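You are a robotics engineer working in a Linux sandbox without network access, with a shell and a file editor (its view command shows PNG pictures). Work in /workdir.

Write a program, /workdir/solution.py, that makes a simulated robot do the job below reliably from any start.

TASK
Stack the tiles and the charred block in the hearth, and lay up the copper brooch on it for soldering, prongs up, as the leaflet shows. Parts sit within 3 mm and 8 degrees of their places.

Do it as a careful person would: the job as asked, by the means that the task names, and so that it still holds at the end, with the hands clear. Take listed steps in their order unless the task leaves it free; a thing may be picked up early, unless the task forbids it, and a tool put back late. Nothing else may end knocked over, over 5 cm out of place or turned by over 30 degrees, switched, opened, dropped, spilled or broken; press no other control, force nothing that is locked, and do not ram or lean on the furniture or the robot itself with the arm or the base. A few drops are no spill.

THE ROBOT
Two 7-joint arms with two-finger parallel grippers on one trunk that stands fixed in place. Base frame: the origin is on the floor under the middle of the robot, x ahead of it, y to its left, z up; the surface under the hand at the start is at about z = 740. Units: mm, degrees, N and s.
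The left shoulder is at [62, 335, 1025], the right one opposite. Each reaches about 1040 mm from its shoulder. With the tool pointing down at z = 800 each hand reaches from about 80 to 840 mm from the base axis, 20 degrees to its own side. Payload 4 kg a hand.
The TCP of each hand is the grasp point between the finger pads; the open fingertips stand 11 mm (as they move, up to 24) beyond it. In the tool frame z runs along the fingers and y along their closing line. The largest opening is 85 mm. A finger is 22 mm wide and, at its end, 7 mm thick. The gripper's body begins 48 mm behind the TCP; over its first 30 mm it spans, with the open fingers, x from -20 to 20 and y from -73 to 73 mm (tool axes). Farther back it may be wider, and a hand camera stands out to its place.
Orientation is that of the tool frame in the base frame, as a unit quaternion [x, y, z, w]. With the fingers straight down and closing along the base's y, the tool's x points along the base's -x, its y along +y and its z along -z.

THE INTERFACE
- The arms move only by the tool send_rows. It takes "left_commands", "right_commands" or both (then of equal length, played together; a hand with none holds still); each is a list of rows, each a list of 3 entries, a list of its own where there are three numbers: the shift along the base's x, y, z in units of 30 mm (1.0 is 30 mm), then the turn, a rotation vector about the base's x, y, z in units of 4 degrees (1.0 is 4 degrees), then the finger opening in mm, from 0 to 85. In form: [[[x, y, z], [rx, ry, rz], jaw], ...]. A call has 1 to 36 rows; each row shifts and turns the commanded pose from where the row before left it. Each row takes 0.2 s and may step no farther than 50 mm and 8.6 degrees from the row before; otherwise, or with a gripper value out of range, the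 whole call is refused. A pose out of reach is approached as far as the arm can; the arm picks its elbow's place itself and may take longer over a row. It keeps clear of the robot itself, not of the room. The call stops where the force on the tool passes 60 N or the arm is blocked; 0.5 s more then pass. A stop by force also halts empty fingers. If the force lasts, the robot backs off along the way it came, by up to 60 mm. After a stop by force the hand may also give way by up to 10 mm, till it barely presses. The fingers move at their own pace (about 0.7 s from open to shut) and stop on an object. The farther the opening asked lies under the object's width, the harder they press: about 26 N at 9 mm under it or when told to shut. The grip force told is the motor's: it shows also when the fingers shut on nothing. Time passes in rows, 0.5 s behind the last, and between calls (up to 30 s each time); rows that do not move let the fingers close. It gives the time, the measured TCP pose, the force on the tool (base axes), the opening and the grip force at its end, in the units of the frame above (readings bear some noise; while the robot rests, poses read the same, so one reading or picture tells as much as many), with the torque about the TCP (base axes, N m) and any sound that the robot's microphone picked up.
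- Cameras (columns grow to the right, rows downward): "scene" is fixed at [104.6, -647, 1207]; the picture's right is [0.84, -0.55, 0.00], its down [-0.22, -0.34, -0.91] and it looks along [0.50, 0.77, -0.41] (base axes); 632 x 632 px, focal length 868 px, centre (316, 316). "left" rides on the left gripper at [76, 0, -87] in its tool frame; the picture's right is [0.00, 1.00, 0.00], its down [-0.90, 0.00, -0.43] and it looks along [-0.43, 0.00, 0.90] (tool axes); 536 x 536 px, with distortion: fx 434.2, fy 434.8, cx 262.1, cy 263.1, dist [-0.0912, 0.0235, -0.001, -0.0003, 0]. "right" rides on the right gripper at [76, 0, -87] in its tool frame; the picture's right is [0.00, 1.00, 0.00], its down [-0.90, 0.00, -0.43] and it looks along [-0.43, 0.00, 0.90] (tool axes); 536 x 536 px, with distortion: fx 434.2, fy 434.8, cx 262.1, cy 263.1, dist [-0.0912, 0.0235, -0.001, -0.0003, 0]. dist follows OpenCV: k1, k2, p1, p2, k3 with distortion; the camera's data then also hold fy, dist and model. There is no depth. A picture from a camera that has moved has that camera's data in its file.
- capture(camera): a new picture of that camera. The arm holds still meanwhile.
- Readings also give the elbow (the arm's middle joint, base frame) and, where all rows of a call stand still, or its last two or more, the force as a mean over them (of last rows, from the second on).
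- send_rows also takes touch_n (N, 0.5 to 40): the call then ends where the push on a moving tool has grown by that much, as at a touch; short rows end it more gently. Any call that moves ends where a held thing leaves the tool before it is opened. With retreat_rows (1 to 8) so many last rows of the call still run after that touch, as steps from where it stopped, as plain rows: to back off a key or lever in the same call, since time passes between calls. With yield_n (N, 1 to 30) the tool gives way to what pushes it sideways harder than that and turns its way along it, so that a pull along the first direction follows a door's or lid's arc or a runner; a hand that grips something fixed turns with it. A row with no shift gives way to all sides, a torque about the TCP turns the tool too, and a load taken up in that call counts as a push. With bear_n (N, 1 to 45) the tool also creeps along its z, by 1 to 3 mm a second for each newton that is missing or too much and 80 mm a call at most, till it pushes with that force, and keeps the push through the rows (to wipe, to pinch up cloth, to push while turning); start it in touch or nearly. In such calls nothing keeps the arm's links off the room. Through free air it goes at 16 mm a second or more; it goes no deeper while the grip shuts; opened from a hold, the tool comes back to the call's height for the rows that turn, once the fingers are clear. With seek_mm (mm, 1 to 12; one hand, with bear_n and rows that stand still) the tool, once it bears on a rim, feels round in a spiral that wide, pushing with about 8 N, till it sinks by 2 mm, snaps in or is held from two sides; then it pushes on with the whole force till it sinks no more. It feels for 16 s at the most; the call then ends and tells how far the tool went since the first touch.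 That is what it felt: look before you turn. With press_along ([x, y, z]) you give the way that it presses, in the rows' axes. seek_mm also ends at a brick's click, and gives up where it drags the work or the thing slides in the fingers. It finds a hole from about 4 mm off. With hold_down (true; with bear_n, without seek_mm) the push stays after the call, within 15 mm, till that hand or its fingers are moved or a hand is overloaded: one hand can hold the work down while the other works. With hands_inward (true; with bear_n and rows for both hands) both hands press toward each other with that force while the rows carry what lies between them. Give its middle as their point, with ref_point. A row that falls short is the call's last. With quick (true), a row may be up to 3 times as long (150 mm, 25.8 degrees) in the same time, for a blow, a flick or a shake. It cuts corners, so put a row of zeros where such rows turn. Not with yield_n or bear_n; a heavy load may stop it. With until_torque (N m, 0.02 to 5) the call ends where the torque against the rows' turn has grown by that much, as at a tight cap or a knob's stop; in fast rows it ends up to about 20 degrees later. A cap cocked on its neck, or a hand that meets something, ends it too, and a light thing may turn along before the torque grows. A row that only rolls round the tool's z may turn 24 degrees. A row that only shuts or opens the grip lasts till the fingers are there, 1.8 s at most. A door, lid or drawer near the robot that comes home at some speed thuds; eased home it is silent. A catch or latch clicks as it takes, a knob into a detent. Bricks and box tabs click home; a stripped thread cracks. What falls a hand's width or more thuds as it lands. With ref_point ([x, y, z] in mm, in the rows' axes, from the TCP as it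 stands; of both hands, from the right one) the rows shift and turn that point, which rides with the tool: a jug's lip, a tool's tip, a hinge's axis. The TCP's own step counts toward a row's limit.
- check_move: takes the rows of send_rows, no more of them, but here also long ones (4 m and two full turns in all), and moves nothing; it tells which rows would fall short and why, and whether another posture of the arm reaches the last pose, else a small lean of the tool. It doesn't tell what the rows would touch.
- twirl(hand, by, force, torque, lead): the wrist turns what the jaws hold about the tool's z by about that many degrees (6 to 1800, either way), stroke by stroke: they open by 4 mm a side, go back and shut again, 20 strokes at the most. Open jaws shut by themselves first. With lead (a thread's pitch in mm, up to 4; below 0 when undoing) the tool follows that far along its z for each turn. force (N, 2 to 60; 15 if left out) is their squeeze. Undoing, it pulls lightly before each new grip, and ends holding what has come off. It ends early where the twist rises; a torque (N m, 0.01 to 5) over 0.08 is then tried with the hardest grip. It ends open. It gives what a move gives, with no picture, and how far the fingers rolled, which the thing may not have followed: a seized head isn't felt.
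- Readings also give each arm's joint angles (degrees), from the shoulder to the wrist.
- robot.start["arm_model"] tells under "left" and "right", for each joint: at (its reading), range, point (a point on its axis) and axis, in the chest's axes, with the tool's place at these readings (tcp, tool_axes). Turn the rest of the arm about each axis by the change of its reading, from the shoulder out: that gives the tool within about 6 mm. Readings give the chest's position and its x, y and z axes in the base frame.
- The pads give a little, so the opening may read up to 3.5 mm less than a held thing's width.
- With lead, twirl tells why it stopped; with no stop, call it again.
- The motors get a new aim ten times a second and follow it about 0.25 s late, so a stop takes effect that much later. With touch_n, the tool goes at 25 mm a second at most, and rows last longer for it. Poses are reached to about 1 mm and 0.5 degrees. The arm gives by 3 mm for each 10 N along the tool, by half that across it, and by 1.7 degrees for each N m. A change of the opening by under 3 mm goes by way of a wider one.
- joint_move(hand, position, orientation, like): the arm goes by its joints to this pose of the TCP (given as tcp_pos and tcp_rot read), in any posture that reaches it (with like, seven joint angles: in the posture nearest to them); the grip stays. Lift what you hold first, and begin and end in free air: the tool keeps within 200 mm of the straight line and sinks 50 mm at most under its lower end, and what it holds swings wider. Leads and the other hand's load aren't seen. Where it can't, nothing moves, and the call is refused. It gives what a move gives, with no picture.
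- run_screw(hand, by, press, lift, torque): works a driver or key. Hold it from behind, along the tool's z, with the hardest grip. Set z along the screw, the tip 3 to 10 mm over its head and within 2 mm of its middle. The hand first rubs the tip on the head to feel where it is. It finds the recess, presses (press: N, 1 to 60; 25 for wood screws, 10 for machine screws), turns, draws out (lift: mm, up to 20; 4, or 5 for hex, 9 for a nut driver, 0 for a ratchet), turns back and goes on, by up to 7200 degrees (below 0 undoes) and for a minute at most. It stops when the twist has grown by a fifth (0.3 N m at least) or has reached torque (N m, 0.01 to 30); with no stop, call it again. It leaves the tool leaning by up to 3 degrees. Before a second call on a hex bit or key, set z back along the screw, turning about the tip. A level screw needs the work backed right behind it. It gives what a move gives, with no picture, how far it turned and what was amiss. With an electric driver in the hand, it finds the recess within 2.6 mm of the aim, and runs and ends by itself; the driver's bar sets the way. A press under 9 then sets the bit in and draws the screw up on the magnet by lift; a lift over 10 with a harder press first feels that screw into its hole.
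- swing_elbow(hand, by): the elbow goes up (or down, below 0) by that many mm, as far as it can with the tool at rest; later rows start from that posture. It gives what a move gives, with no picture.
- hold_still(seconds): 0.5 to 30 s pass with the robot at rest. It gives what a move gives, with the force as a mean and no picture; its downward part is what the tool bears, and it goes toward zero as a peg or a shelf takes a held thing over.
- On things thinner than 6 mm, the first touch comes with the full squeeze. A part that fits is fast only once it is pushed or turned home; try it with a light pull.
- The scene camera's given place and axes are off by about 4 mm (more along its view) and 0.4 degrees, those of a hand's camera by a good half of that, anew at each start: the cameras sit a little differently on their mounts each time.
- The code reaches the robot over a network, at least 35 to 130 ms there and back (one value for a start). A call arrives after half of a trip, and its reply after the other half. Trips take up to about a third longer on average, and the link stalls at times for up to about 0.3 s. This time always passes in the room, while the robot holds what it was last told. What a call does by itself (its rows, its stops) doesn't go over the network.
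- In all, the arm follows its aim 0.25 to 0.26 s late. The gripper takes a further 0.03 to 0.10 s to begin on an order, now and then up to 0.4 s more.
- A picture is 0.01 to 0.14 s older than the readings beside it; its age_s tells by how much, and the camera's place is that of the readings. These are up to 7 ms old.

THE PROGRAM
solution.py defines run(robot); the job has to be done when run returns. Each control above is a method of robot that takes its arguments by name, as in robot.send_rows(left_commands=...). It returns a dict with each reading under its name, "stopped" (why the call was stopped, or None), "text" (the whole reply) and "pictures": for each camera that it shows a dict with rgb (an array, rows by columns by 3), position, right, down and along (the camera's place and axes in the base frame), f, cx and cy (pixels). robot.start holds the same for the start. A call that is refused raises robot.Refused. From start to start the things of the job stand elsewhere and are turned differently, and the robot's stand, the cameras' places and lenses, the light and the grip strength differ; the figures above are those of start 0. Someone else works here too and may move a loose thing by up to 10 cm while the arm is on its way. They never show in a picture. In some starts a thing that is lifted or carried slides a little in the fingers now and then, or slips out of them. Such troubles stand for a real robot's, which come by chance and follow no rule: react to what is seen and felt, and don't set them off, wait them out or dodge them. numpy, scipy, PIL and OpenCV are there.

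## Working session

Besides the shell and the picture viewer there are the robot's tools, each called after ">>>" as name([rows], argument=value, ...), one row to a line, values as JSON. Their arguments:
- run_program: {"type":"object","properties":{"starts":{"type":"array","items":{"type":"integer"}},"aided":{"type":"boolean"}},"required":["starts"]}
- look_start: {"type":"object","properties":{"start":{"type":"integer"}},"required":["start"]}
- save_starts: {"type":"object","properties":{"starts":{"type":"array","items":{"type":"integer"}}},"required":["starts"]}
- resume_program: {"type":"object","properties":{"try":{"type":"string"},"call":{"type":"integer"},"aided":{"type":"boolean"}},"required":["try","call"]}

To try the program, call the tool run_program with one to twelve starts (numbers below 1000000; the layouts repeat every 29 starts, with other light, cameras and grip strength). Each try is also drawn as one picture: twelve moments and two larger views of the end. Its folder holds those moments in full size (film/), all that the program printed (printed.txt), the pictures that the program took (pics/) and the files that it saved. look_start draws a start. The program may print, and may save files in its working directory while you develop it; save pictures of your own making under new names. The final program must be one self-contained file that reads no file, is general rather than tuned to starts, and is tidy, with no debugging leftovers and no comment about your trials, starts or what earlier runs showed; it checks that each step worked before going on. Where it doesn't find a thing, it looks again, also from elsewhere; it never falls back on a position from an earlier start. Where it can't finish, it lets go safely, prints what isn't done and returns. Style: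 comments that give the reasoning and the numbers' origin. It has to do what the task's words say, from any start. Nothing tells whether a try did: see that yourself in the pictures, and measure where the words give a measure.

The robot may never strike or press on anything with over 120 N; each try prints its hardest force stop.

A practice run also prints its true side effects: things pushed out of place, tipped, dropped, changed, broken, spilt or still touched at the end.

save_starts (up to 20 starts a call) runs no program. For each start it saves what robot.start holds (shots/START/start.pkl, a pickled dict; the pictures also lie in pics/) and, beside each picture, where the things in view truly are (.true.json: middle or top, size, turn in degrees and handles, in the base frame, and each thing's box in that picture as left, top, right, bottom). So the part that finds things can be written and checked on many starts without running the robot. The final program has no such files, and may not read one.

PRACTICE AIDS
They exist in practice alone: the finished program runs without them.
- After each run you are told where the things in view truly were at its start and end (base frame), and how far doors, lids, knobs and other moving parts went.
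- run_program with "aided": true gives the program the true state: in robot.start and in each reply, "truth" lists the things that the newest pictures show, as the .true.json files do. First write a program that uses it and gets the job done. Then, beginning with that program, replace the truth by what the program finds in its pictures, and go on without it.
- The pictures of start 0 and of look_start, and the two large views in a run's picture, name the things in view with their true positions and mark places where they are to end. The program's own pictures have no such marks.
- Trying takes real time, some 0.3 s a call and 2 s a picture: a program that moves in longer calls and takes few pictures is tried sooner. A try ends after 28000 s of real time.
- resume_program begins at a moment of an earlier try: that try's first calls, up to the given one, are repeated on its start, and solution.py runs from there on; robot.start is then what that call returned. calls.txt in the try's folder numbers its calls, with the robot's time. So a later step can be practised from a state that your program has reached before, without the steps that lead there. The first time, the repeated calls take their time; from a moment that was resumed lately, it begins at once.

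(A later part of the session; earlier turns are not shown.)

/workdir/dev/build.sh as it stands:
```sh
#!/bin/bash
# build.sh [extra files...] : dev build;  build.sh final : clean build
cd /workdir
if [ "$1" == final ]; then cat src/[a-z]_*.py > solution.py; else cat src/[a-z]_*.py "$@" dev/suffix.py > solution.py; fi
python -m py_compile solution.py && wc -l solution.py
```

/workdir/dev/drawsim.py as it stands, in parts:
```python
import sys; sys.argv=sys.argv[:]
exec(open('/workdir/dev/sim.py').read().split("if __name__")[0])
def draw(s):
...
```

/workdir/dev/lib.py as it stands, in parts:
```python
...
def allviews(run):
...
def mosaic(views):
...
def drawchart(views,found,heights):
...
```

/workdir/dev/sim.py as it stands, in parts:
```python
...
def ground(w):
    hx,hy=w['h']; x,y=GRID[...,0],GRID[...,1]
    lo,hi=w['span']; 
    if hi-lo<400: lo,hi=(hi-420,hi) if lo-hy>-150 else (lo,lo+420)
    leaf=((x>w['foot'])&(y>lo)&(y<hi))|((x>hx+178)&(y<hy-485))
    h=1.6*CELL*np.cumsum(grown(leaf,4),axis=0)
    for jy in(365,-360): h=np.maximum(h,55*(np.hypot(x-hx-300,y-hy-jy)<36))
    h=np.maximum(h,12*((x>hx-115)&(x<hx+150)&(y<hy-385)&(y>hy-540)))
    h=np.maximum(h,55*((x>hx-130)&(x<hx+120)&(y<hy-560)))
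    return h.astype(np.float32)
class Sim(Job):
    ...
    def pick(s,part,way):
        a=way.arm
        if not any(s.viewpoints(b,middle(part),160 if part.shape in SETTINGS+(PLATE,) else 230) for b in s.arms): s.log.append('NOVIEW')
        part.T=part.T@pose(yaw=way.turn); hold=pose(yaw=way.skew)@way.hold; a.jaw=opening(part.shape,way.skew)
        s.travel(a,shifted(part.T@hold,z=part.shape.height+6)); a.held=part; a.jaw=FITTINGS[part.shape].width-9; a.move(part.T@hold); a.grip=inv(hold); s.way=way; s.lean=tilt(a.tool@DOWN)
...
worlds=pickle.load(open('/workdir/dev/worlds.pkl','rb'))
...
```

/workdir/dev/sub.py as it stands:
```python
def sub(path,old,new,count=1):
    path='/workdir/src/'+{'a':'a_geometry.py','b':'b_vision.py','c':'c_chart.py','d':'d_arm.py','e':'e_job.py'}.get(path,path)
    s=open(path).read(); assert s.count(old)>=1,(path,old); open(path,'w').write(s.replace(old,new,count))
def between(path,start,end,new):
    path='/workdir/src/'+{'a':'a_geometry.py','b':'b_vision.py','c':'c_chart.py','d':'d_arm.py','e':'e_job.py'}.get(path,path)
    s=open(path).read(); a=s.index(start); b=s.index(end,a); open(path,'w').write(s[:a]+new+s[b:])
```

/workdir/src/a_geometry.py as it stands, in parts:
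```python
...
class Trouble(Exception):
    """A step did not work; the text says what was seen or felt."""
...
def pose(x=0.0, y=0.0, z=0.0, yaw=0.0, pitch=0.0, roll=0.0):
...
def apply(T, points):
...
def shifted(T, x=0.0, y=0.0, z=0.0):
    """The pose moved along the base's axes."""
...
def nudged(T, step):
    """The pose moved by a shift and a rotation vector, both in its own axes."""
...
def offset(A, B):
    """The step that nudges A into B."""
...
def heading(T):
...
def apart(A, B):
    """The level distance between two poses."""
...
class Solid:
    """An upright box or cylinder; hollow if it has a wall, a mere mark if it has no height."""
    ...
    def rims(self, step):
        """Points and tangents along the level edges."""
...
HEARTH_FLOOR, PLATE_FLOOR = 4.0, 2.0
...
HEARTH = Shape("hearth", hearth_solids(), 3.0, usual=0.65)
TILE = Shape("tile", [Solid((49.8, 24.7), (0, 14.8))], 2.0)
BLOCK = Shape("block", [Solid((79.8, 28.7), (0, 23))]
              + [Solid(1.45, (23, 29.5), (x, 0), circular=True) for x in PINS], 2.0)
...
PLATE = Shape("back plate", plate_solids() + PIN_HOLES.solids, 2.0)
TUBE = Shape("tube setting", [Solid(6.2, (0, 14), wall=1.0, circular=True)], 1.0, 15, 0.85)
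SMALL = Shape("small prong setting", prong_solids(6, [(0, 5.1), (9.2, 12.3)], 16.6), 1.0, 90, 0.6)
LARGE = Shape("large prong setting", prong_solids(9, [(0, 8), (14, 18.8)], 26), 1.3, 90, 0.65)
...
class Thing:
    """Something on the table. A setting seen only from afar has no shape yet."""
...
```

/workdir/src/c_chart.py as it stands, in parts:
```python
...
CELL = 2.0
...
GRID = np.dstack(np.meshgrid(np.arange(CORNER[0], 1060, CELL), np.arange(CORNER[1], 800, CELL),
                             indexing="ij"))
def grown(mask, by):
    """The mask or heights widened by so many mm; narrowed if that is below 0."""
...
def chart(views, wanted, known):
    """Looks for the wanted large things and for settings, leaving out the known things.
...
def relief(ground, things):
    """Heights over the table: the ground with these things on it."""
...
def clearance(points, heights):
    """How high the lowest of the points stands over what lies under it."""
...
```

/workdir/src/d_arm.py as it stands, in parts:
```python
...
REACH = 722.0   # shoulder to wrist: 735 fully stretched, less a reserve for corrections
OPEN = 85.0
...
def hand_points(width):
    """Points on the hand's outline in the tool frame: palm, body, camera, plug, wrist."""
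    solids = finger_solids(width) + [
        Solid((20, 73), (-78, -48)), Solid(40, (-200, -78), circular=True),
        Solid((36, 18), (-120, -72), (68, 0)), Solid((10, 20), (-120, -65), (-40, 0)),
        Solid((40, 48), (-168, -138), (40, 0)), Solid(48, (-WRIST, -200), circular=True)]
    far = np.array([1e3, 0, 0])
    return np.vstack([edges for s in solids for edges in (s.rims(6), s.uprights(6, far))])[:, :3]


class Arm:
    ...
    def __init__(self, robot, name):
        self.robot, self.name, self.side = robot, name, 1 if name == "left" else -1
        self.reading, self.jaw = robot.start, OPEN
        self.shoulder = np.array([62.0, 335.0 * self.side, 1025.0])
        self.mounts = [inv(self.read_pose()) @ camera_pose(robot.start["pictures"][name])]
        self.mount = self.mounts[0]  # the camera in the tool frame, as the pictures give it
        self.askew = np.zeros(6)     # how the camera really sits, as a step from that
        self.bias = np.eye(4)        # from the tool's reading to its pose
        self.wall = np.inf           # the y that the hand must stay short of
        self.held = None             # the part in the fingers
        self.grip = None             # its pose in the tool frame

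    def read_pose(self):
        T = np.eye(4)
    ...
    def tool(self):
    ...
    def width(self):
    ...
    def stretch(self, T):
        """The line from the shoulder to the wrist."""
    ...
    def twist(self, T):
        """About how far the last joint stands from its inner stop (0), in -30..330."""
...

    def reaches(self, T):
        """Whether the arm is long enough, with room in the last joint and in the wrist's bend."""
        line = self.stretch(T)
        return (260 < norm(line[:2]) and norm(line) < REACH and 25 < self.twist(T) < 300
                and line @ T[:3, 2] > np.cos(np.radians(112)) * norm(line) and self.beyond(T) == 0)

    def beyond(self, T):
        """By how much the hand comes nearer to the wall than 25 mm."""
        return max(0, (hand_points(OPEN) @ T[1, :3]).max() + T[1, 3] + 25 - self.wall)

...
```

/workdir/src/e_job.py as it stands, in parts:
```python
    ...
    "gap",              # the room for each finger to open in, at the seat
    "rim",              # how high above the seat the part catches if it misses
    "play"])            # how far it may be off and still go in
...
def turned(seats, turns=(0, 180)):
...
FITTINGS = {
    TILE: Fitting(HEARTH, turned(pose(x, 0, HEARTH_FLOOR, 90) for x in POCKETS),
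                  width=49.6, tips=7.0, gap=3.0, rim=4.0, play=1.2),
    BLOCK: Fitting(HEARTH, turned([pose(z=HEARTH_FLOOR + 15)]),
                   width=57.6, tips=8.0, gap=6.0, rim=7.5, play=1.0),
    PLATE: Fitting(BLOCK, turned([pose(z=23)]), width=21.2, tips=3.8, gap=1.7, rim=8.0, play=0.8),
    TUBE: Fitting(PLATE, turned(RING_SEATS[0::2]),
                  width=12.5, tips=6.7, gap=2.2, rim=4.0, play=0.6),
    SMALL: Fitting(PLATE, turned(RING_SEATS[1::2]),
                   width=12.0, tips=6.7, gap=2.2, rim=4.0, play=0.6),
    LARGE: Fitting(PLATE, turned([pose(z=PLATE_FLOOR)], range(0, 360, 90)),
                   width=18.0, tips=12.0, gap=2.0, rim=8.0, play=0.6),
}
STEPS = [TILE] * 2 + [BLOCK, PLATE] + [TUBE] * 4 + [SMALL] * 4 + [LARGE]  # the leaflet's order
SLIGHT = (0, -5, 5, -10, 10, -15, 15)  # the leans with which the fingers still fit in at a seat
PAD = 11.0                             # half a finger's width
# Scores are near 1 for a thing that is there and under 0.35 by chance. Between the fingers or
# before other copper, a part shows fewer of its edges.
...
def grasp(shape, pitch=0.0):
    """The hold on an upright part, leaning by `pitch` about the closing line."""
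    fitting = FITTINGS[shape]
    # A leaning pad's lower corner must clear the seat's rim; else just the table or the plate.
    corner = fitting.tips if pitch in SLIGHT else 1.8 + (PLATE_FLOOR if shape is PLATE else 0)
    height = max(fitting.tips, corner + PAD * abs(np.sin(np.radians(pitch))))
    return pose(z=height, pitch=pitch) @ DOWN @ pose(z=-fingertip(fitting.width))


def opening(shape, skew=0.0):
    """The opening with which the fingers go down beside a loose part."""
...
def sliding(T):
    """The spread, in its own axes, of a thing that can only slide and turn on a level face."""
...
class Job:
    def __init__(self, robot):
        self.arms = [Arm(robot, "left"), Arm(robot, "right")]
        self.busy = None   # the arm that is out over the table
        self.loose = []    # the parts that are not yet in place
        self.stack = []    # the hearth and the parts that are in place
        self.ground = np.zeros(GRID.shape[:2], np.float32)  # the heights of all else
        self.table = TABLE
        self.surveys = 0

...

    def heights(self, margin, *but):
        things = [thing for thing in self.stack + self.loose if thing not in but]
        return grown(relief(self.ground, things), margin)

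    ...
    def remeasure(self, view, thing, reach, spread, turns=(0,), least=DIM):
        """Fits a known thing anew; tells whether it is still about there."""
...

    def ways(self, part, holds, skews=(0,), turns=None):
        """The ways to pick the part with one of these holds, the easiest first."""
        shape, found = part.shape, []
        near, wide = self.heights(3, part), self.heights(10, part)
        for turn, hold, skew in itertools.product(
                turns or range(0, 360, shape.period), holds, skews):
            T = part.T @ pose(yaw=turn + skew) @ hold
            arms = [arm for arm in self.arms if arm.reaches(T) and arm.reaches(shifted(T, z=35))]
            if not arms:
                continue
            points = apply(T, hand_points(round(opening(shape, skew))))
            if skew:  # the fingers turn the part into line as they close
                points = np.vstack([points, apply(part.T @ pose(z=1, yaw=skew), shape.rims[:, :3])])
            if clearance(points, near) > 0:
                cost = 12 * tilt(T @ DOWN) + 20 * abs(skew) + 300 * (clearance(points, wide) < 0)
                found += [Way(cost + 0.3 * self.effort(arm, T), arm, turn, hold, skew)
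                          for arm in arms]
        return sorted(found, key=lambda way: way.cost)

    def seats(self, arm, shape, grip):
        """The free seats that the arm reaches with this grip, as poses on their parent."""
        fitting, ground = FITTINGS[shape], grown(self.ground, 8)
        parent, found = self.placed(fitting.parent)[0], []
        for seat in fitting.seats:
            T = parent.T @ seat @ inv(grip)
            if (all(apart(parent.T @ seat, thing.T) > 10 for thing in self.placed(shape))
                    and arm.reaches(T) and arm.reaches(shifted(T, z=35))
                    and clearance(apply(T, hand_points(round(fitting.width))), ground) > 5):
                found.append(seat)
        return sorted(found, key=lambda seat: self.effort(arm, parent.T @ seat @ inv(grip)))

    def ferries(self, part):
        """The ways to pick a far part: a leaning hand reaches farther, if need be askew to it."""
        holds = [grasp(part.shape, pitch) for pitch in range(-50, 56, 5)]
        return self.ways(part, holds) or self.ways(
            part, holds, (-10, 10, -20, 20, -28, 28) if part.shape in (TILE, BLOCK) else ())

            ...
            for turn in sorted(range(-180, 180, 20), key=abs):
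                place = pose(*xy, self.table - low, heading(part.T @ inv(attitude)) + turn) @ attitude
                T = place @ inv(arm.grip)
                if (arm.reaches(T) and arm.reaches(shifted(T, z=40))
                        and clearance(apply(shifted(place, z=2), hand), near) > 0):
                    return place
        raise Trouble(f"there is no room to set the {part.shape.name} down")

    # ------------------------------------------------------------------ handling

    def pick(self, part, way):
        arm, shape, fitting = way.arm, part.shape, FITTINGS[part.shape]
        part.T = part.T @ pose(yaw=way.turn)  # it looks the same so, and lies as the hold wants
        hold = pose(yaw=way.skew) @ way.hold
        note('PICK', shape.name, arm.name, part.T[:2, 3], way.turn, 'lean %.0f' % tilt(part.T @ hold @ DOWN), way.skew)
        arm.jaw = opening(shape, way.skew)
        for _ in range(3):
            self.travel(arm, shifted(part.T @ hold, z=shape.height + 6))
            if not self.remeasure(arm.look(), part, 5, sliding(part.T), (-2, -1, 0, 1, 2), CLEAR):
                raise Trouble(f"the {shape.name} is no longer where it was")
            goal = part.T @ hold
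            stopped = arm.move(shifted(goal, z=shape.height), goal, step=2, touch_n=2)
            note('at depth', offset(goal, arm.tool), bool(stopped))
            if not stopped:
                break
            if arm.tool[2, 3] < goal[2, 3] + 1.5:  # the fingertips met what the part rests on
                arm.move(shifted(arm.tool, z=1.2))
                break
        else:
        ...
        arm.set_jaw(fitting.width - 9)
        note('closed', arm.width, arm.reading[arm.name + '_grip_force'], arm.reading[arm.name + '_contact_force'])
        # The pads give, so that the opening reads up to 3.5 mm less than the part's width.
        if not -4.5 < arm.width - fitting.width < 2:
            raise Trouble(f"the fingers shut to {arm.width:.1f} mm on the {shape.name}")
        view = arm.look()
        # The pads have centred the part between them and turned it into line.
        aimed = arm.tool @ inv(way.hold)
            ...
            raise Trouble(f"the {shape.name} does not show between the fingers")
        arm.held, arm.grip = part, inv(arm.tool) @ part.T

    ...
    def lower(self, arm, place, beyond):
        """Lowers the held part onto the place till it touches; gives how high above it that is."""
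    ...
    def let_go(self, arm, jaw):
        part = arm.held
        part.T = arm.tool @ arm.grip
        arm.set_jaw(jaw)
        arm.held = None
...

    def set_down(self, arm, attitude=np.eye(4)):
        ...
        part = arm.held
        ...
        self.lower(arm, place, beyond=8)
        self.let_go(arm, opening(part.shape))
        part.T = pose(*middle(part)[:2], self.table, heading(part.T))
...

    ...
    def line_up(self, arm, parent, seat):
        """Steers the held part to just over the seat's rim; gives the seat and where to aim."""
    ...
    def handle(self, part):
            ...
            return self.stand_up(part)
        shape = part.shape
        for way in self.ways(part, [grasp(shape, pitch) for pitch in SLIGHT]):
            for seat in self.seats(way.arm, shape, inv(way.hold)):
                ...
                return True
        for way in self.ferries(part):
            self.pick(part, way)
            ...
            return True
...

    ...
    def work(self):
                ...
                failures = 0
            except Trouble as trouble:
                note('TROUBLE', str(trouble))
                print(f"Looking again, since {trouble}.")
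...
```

```bash
cd /workdir; cat > /tmp/ed.py <<'E'
exec(open('/workdir/dev/sub.py').read())
between('e','    def ferries(self, part):','    # ------------------------------------------------------------------ handling','''    def route(self, part):
        """A way to pick the part, and a seat that the arm reaches with that hold; else None."""
        for way in self.ways(part, [grasp(part.shape, pitch) for pitch in SLIGHT]):
            for seat in self.seats(way.arm, part.shape, inv(way.hold)):
                return way, seat
        return None

    def ferries(self, part):
        """The ways to pick a far part: a leaning hand reaches farther, if need be askew to it."""
        holds = [grasp(part.shape, pitch) for pitch in range(-50, 56, 5)]
        if part.shape is PLATE:  # off the pins, each side of its collar will do
            return self.ways(part, holds, turns=range(0, 360, 90))
        return self.ways(part, holds) or self.ways(
            part, holds, (-10, 10, -20, 20, -28, 28) if part.shape in (TILE, BLOCK) else ())

    def spots(self, arm, attitude):
        """Free places on the table for the held part, near to both the hand and the hearth."""
        part, hearth = arm.held, self.stack[0].T
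        near = self.heights(10, part)
        room = CELL * cv2.distanceTransform((near == 0).astype(np.uint8), cv2.DIST_L2, 5)
        free = (room > norm(part.shape.half) + 15) & (GRID[..., 0] > 390)  # the table's front
        hand = apply(inv(arm.grip), hand_points(round(arm.opened)))
        low = apply(attitude, np.vstack([hand, part.shape.rims[:, :3]]))[:, 2].min()
        facing = heading(arm.tool @ arm.grip @ inv(attitude))
        for xy in sorted(GRID[::14, ::14][free[::14, ::14]], key=lambda xy: (
                norm(xy - arm.tool[:2, 3]) + 1.2 * norm(xy - hearth[:2, 3])))[:200]:
            for turn in sorted(range(-180, 180, 30), key=abs):
                place = pose(*xy, self.table - low, facing + turn) @ attitude
                T = place @ inv(arm.grip)
                if (arm.reaches(T) and arm.reaches(shifted(T, z=40))
                        and clearance(apply(shifted(place, z=2), hand), near) > 0):
                    yield place

    def spot(self, arm, attitude):
        """A free place from which, if that can be had, a hand takes the part straight on."""
        places = []
        for place in self.spots(arm, attitude):
            if sum(apart(place, other) < 1 for other in places) < 3:  # three turns a place
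                places.append(place)
                arm.held.T = pose(*place[:2, 3], self.table, heading(place))
                if self.route(arm.held):
                    return place
        if not places:
            raise Trouble(f"there is no room to set the {arm.held.shape.name} down")
        return places[0]

''')
sub('e','''        arm.jaw = opening(shape, way.skew)
        for _ in range(3):''','''        arm.jaw = arm.opened = opening(shape, way.skew)
        for _ in range(3):''')
sub('e','''        # The pads give, so that the opening reads up to 3.5 mm less than the part's width.
        if not -4.5 < arm.width - fitting.width < 2:''','''        # The pads give, so that the opening reads up to 3.5 mm less than the part's width.
        if not -4.5 < arm.width - fitting.width < 2 + arm.opened - opening(shape):''')
between('e','        # The pads have centred the part between them','        arm.held, arm.grip = part','''        # The pads have centred the part, and turned it into line as far as friction lets them.
        aimed = arm.tool @ inv(way.hold)
        part.T = nudged(aimed, offset(aimed, part.T) * (1, 0, 1, 0, 1, 0))
        spread = np.maximum(0.6 * sliding(part.T), 0.25)
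        turns = range(min(0, -way.skew) - 1, max(0, -way.skew) + 2)
        if not self.remeasure(view, part, 4 + abs(way.skew) / 3, spread, turns):
            raise Trouble(f"the {shape.name} does not show between the fingers")
''')
sub('e','''        part = arm.held
        part.T = arm.tool @ arm.grip
        place = self.spot(arm, attitude)''','''        part, place = arm.held, self.spot(arm, attitude)''')
sub('e','self.let_go(arm, opening(part.shape))','self.let_go(arm, arm.opened)')
sub('e','''        for _ in range(3):
            place, aim = self.line_up(arm, parent, seat)
            if self.lower(arm, aim, beyond=2.5) < fitting.rim / 2 - 0.2:''','''        for _ in range(8):  # the arm scatters by as much as the seat has play
            place, aim = self.line_up(arm, parent, seat)
            if self.lower(arm, aim, beyond=2.5) < fitting.rim / 2 - 0.6:''')
between('e','        shape = part.shape\n        for way in self.ways(part, [grasp(shape, pitch) for pitch in SLIGHT]):','        for way in self.ferries(part):','''        route = self.route(part)
        if route:
            way, seat = route
            self.pick(part, way)
            self.seat(way.arm, seat)
            return True
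''')
sub('d','''        self.grip = None             # its pose in the tool frame
''','''        self.grip = None             # its pose in the tool frame
        self.opened = OPEN           # the opening with which it was picked
''')
E
python /tmp/ed.py
sed -i 's/a.jaw=opening(part.shape,way.skew)$/a.jaw=a.opened=opening(part.shape,way.skew)/' dev/sim.py
python - <<'E'
s=open('/workdir/dev/sim.py').read()
s=s.replace("    return h.astype(np.float32)","    for n,T in w['things']:\n        if T[0,3]<hx+150: h[(np.hypot(x-T[0,3],y-T[1,3])<35)&(h<20)]=0\n    return h.astype(np.float32)")
open('/workdir/dev/sim.py','w').write(s)
E
python dev/sim.py $(seq 0 28) | grep '(\|FAIL\|LOOP'
```

```text
Still running in the background as job /tmp/bash_jobs.1000/53143b04bfb0 (pid 3167).
```

```bash
J=/tmp/bash_jobs.1000/53143b04bfb0; cat $J/stdout $J/stderr; cat $J/rc; ps aux | grep sim.py | head -3; cd /workdir; grep -n "def spots\|def route\|opened" src/*.py
```

```text
1 LOOP (tiL40s20) tiL tiL (blL20s20) blL baL tuL tuR15 tuL tuL5 smL15 smL smL15 (smR0) (smR0) (smR0) (smR0) (smR0) (smR0) (smR0) (smR0) (smR0) (smR0) (smR0) (smR0) (smR0) (smR0) (smR0) (smR0) (smR0) (smR0) (smR0) (smR0) (smR0) (smR0) (smR0) (smR0) (smR0) (smR0) (smR0) | 721 105 571s
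2 ok tiL tiL blL baL tuL5 tuL10 tuL tuR10 smR10 smR10 smL (smR0) smL5 laL10 | 721 114 1s
5 ok tiL tiL blL baR15 (tuR20) tuR15 tuR tuR (tuR0) tuL5 smL smL smL10 smR5 laR | 716 112 1s
17 ok tiL tiL blL baR tuR tuR tuR10 tuL smL smL smR (smR20) smR5 laR | 718 112 1s
18 FAIL neither hand can get at the back plate tiL tiL blL | 607 78 0s
19 ok (tiL30s10) tiL15 tiL blL baR tuR tuR tuR tuR smR smR smR smR laR | 722 112 1s
22 ok tiL tiL blL baL15 tuL tuL tuL tuR5 smL smL smL (smR20) smR5 laR5 | 721 113 1s
28 ok tiL tiL blL baR tuR tuR tuR10 (tuR0) tuL15 (smL25) smL15 smL smL smL laR10 | 718 114 1s
0
agent     3379  0.0  0.0   4320  2620 ?        S    21:48   0:00 grep sim.py
src/d_arm.py:41:        self.opened = OPEN           # the opening with which it was picked
src/e_job.py:361:    def route(self, part):
src/e_job.py:376:    def spots(self, arm, attitude):
src/e_job.py:382:        hand = apply(inv(arm.grip), hand_points(round(arm.opened)))
src/e_job.py:414:        arm.jaw = arm.opened = opening(shape, way.skew)
src/e_job.py:432:        if not -4.5 < arm.width - fitting.width < 2 + arm.opened - opening(shape):
src/e_job.py:486:        self.let_go(arm, arm.opened)
```

```bash
cd /workdir; cat > /tmp/t.py <<'E'
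exec(open('/workdir/dev/lib.py').read())
vs=allviews('007_start18')[:8]
found,h,wall=chart(vs,[TILE,TILE,BLOCK,PLATE,HEARTH],[])
print(wall,[((t.shape.name[:5] if t.shape else '?'),*t.T[:2,3].round()) for t in found])
im=drawchart(vs,found,h); a=mosaic(vs)[::-1,::-1]
cv2.imwrite('view/c.png',cv2.resize(np.vstack([a[:280],im[:280]]),None,fx=1.8,fy=1.8))
for r in ['009_start0','009_start1','009_start13','009_start19']:
    vs=allviews(r)[:8]; found,h,wall=chart(vs,[TILE,TILE,BLOCK,PLATE,HEARTH],[]); print(r,wall,[t.T[1,3]+578 for t in found if t.shape is HEARTH])
E
timeout 300 python /tmp/t.py
```

```text
732.0 [('heart', np.float64(610.0), np.float64(168.0)), ('back ', np.float64(872.0), np.float64(-68.0)), ('tile', np.float64(444.0), np.float64(266.0)), ('tile', np.float64(600.0), np.float64(556.0)), ('block', np.float64(662.0), np.float64(376.0)), ('?', np.float64(632.0), np.float64(-72.0)), ('?', np.float64(738.0), np.float64(86.0)), ('?', np.float64(740.0), np.float64(-202.0)), ('?', np.float64(590.0), np.float64(-82.0)), ('?', np.float64(502.0), np.float64(42.0)), ('?', np.float64(667.0), np.float64(-25.0)), ('?', np.float64(548.0), np.float64(-12.0)), ('?', np.float64(441.0), np.float64(-202.0)), ('?', np.float64(385.0), np.float64(-87.0))]
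009_start0 632.0 [np.float64(646.0)]
009_start1 638.0 [np.float64(648.0)]
009_start13 730.0 [np.float64(744.0)]
009_start19 548.0 [np.float64(544.0)]
```

View /workdir/view/c.png

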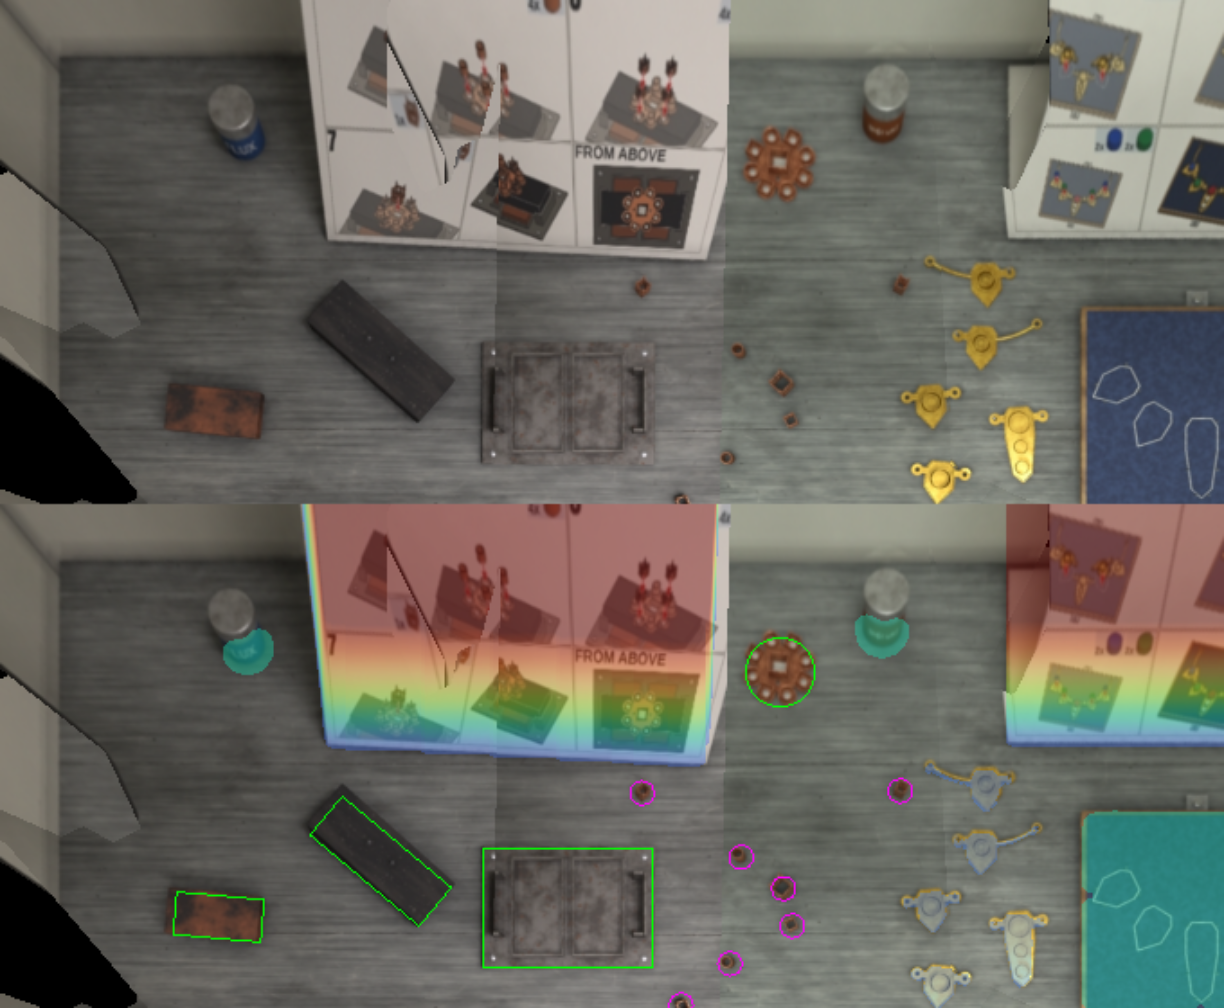

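```bash
cd /workdir; cat > /tmp/ed.py <<'E'
exec(open('/workdir/dev/sub.py').read())
between('d','    def reaches(self, T):','    def beyond(self, T):','''    def reaches(self, T, lift=0):
        """Whether the arm is long enough, with room in the last joint and in the wrist's bend.

        It must also get to `lift` mm above the pose, where it needs less of a reserve.
        """
        line = self.stretch(T)
        return (260 < norm(line[:2]) and norm(line) < REACH and norm(line + (0, 0, lift)) < REACH + 8
                and line @ T[:3, 2] > np.cos(np.radians(112)) * norm(line)
                and 25 < self.twist(T) < 300 and self.beyond(T) == 0)

''')
sub('d','Solid((20, 73), (-78, -48)),','Solid((20, max(65, width / 2 + 31)), (-84, -48)),')
sub('e','if arm.reaches(T) and arm.reaches(shifted(T, z=35))]','if arm.reaches(T, lift=35)]')
sub('e','and arm.reaches(T) and arm.reaches(shifted(T, z=35))\n','and arm.reaches(T, lift=35)\n')
sub('e','''                if (arm.reaches(T) and arm.reaches(shifted(T, z=40))
                        and clearance(apply(shifted(place, z=2), hand), near) > 0):''','''                if arm.reaches(T, lift=40) and clearance(apply(place, hand), near) > -2:''')
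sub('e','SLIGHT = (0, -5, 5, -10, 10, -15, 15)  #','SLIGHT = range(-20, 21, 5)             #')
sub('e','''    def heights(self, margin, *but):
        things = [thing for thing in self.stack + self.loose if thing not in but]
        return grown(relief(self.ground, things), margin)''','''    def heights(self, margin, but=None, trim=0):
        """The heights of all but one thing, widened by a margin; the ground's first trimmed."""
        things = [thing for thing in self.stack + self.loose if thing is not but]
        return grown(relief(grown(self.ground, -trim), things), margin)''')
sub('e','def ways(self, part, holds, skews=(0,), turns=None):','def ways(self, part, holds, turns=None, skews=(0,), trim=0):')
sub('e','near, wide = self.heights(3, part), self.heights(10, part)','near, wide = self.heights(3, part, trim), self.heights(10, part)')
between('e','''        if part.shape is PLATE:  # off the pins''','    def spots(','''        turns = range(0, 360, 90) if part.shape is PLATE else None  # each side of its collar
        skews = (-10, 10, -20, 20, -28, 28) if part.shape in (TILE, BLOCK) else ()
        # The chart draws a leaflet up to 14 mm too wide. The hand may try that room, by touch.
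        return (self.ways(part, holds, turns) or self.ways(part, holds, turns, skews)
                or self.ways(part, holds, turns, (0, *skews), trim=14))

''')
sub('e','hearth[:2, 3])))[:200]:','hearth[:2, 3])))[:120]:')
E
python /tmp/ed.py; cat > /tmp/t.py <<'E'
exec(open('/workdir/dev/sim.py').read().split("if __name__")[0])
# seat reach over a grid of hearth places
for hx in (610,660,710,740):
  row=[]
  for hy in range(-80,221,25):
    w=dict(worlds[1],h=(hx,hy),foot=hx+165,span=(hy-210,hy+210),things=[]); s=Sim(w); H=s.stack[0].T
    B=H@FITTINGS[BLOCK].seats[0]; P=B@FITTINGS[PLATE].seats[0]; s.stack+=[Thing(BLOCK,B),Thing(PLATE,P)]
    worst=0
    for sh in (TUBE,SMALL,LARGE,TILE):
        best={}
        for p in sorted(SLIGHT,key=abs):
            for a in s.arms:
                for seat in s.seats(a,sh,inv(grasp(sh,p))): best.setdefault(tuple(seat[:2,3].round()),abs(p))
        worst=max(worst,max(best.values(),default=99) if len(best)==STEPS.count(sh) else 99)
    row.append(worst)
  print(hx,row)
E
timeout 200 python /tmp/t.py; timeout 200 python dev/sim.py $(seq 0 28) | grep '(\|FAIL\|LOOP\|20 '
```

```text
610 [0, 0, 0, 0, 0, 0, 0, 0, 0, 0, 0, 0, 0]
660 [0, 0, 0, 0, 0, 0, 0, 0, 0, 0, 0, 0, 0]
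710 [20, 15, 15, 10, 15, 15, 15, 20, 0, 0, 0, 0, 0]
740 [99, 20, 20, 20, 20, 20, 99, 99, 99, 99, 99, 10, 5]
1 ok (tiL40s20) tiL tiL (blL20s20) blL baL tuL tuR15 tuL tuL5 smL15 smL smL15 smR15 laR15 | 726 114 1s
2 ok tiL tiL blL baL tuL5 tuL10 tuL tuR10 smR5 smR5 smL (smR0) smL laL10 | 724 114 1s
3 ok tiL tiL blL baL10 tuL tuR tuR tuR5 smR smR smR5 smR20 laR | 725 112 1s
5 ok tiL tiL blL baR15 tuR20 tuR tuR tuL20 smL smL smL10 smR laR | 725 112 1s
8 ok tiL tiL blL baL20 tuL10 tuL tuL tuR10 smR5 smL smL smL laL | 725 112 1s
9 ok tiL tiL blL baR tuR5 tuR tuR tuR smR smR smR smR laR | 720 112 1s
12 ok tiL tiL blL baR tuR tuR tuR tuR smR10 smR smR smR laR | 720 112 1s
17 ok tiL tiL blL baR tuR tuR tuR10 tuL smL smL smR smR20 laR | 718 112 1s
18 ok tiL tiL blL (baR30) baR20 tuR5 tuR5 tuL tuL smL smL smL smR5 laR10 | 725 143 1s
19 ok (tiL30s10) tiL15 tiL blL baR tuR tuR tuR tuR smR smR smR smR laR | 722 112 1s
20 ok tiL tiL blL baR tuR tuR tuR5 tuR smL smL10 smL smR laR | 724 112 1s
22 ok tiL tiL blL baR tuR tuR tuR5 tuL20 smL smL smL smR20 laR | 726 112 1s
25 ok tiL5 tiL blL baL10 tuL tuL tuL tuL smL smL smR smR laR | 720 112 1s
28 ok tiL tiL blL baR tuR tuR tuR10 (tuR0) tuL15 smL20 smL smL smL laR10 | 724 114 1s
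```

```bash
cd /workdir; cat > /tmp/ed.py <<'E'
exec(open('/workdir/dev/sub.py').read())
sub('e','''    "rim",              # how high above''','''    "lean",             # how far the hand may lean there and still have enough of the part
    "rim",              # how high above''')
sub('e','gap=3.0, rim=4.0','gap=3.0, lean=15, rim=4.0')
sub('e','gap=6.0, rim=7.5','gap=6.0, lean=20, rim=7.5')
sub('e','''turned([pose(z=23)]), width=21.2, tips=3.8, gap=1.7, rim=8.0''','''turned([pose(z=23)]),
                   width=21.2, tips=3.8, gap=1.7, lean=15, rim=8.0''')
sub('e','width=12.5, tips=6.7, gap=2.2, rim','width=12.5, tips=6.7, gap=2.2, lean=15, rim')
sub('e','width=12.0, tips=6.7, gap=2.2, rim','width=12.0, tips=6.7, gap=2.2, lean=20, rim')
sub('e','gap=2.0, rim=8.0','gap=2.0, lean=20, rim=8.0')
between('e','SLIGHT = range','# Scores are near 1',"PAD = 11.0  # half a finger's width\n")
sub('e','''    corner = fitting.tips if pitch in SLIGHT else 1.8 + (PLATE_FLOOR if shape is PLATE else 0)
''','''    corner = fitting.tips if abs(pitch) <= fitting.lean else 1.8 + PLATE_FLOOR * (shape is PLATE)
''')
sub('e','''        for way in self.ways(part, [grasp(part.shape, pitch) for pitch in SLIGHT]):''','''        lean = FITTINGS[part.shape].lean
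        for way in self.ways(part, [grasp(part.shape, pitch) for pitch in range(-lean, lean + 1, 5)]):''')
sub('e','''            except Trouble as trouble:
''','''            except (Trouble, self.refused) as trouble:
''')
sub('e','''        self.busy = None   # the arm''','''        self.refused = robot.Refused
        self.busy = None   # the arm''')
E
python /tmp/ed.py; sed -i 's/sorted(SLIGHT,key=abs)/sorted(range(-FITTINGS[sh].lean,FITTINGS[sh].lean+1,5),key=abs)/' /tmp/t.py; timeout 200 python /tmp/t.py; timeout 200 python dev/sim.py $(seq 0 28) | grep '(\|FAIL\|LOOP'; dev/build.sh dev/note.py
```

```text
610 [0, 0, 0, 0, 0, 0, 0, 0, 0, 0, 0, 0, 0]
660 [0, 0, 0, 0, 0, 0, 0, 0, 0, 0, 0, 0, 0]
710 [99, 15, 15, 10, 15, 15, 15, 20, 0, 0, 0, 0, 0]
740 [99, 99, 99, 99, 20, 20, 99, 99, 99, 99, 99, 10, 5]
1 ok (tiL40s20) tiL tiL (blL20s20) blL baL tuL tuR15 tuL tuL5 smL15 smL smL15 smR15 laR15 | 726 114 1s
2 ok tiL tiL blL baL tuL5 tuL10 tuL tuR10 smR5 smR5 smL (smR0) smL laL10 | 724 114 1s
5 ok tiL tiL blL baR15 (tuR20) tuR15 tuR tuR (tuR0) tuL smL smL smR smR5 laR | 726 112 1s
18 ok tiL tiL blL (baR30) baR15 tuR5 tuR5 tuL tuL smL smL smL smR5 laR10 | 725 143 1s
19 ok (tiL30s10) tiL15 tiL blL baR tuR tuR tuR tuR smR smR smR smR laR | 722 112 1s
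22 ok tiL tiL blL baR tuR tuR tuR5 (tuR5) tuL5 smL smL smL smR20 laR | 726 112 1s
28 ok tiL tiL blL baR tuR tuR tuR10 (tuR0) tuL15 smL20 smL smL smL laR10 | 724 114 1s
1363 solution.py
```

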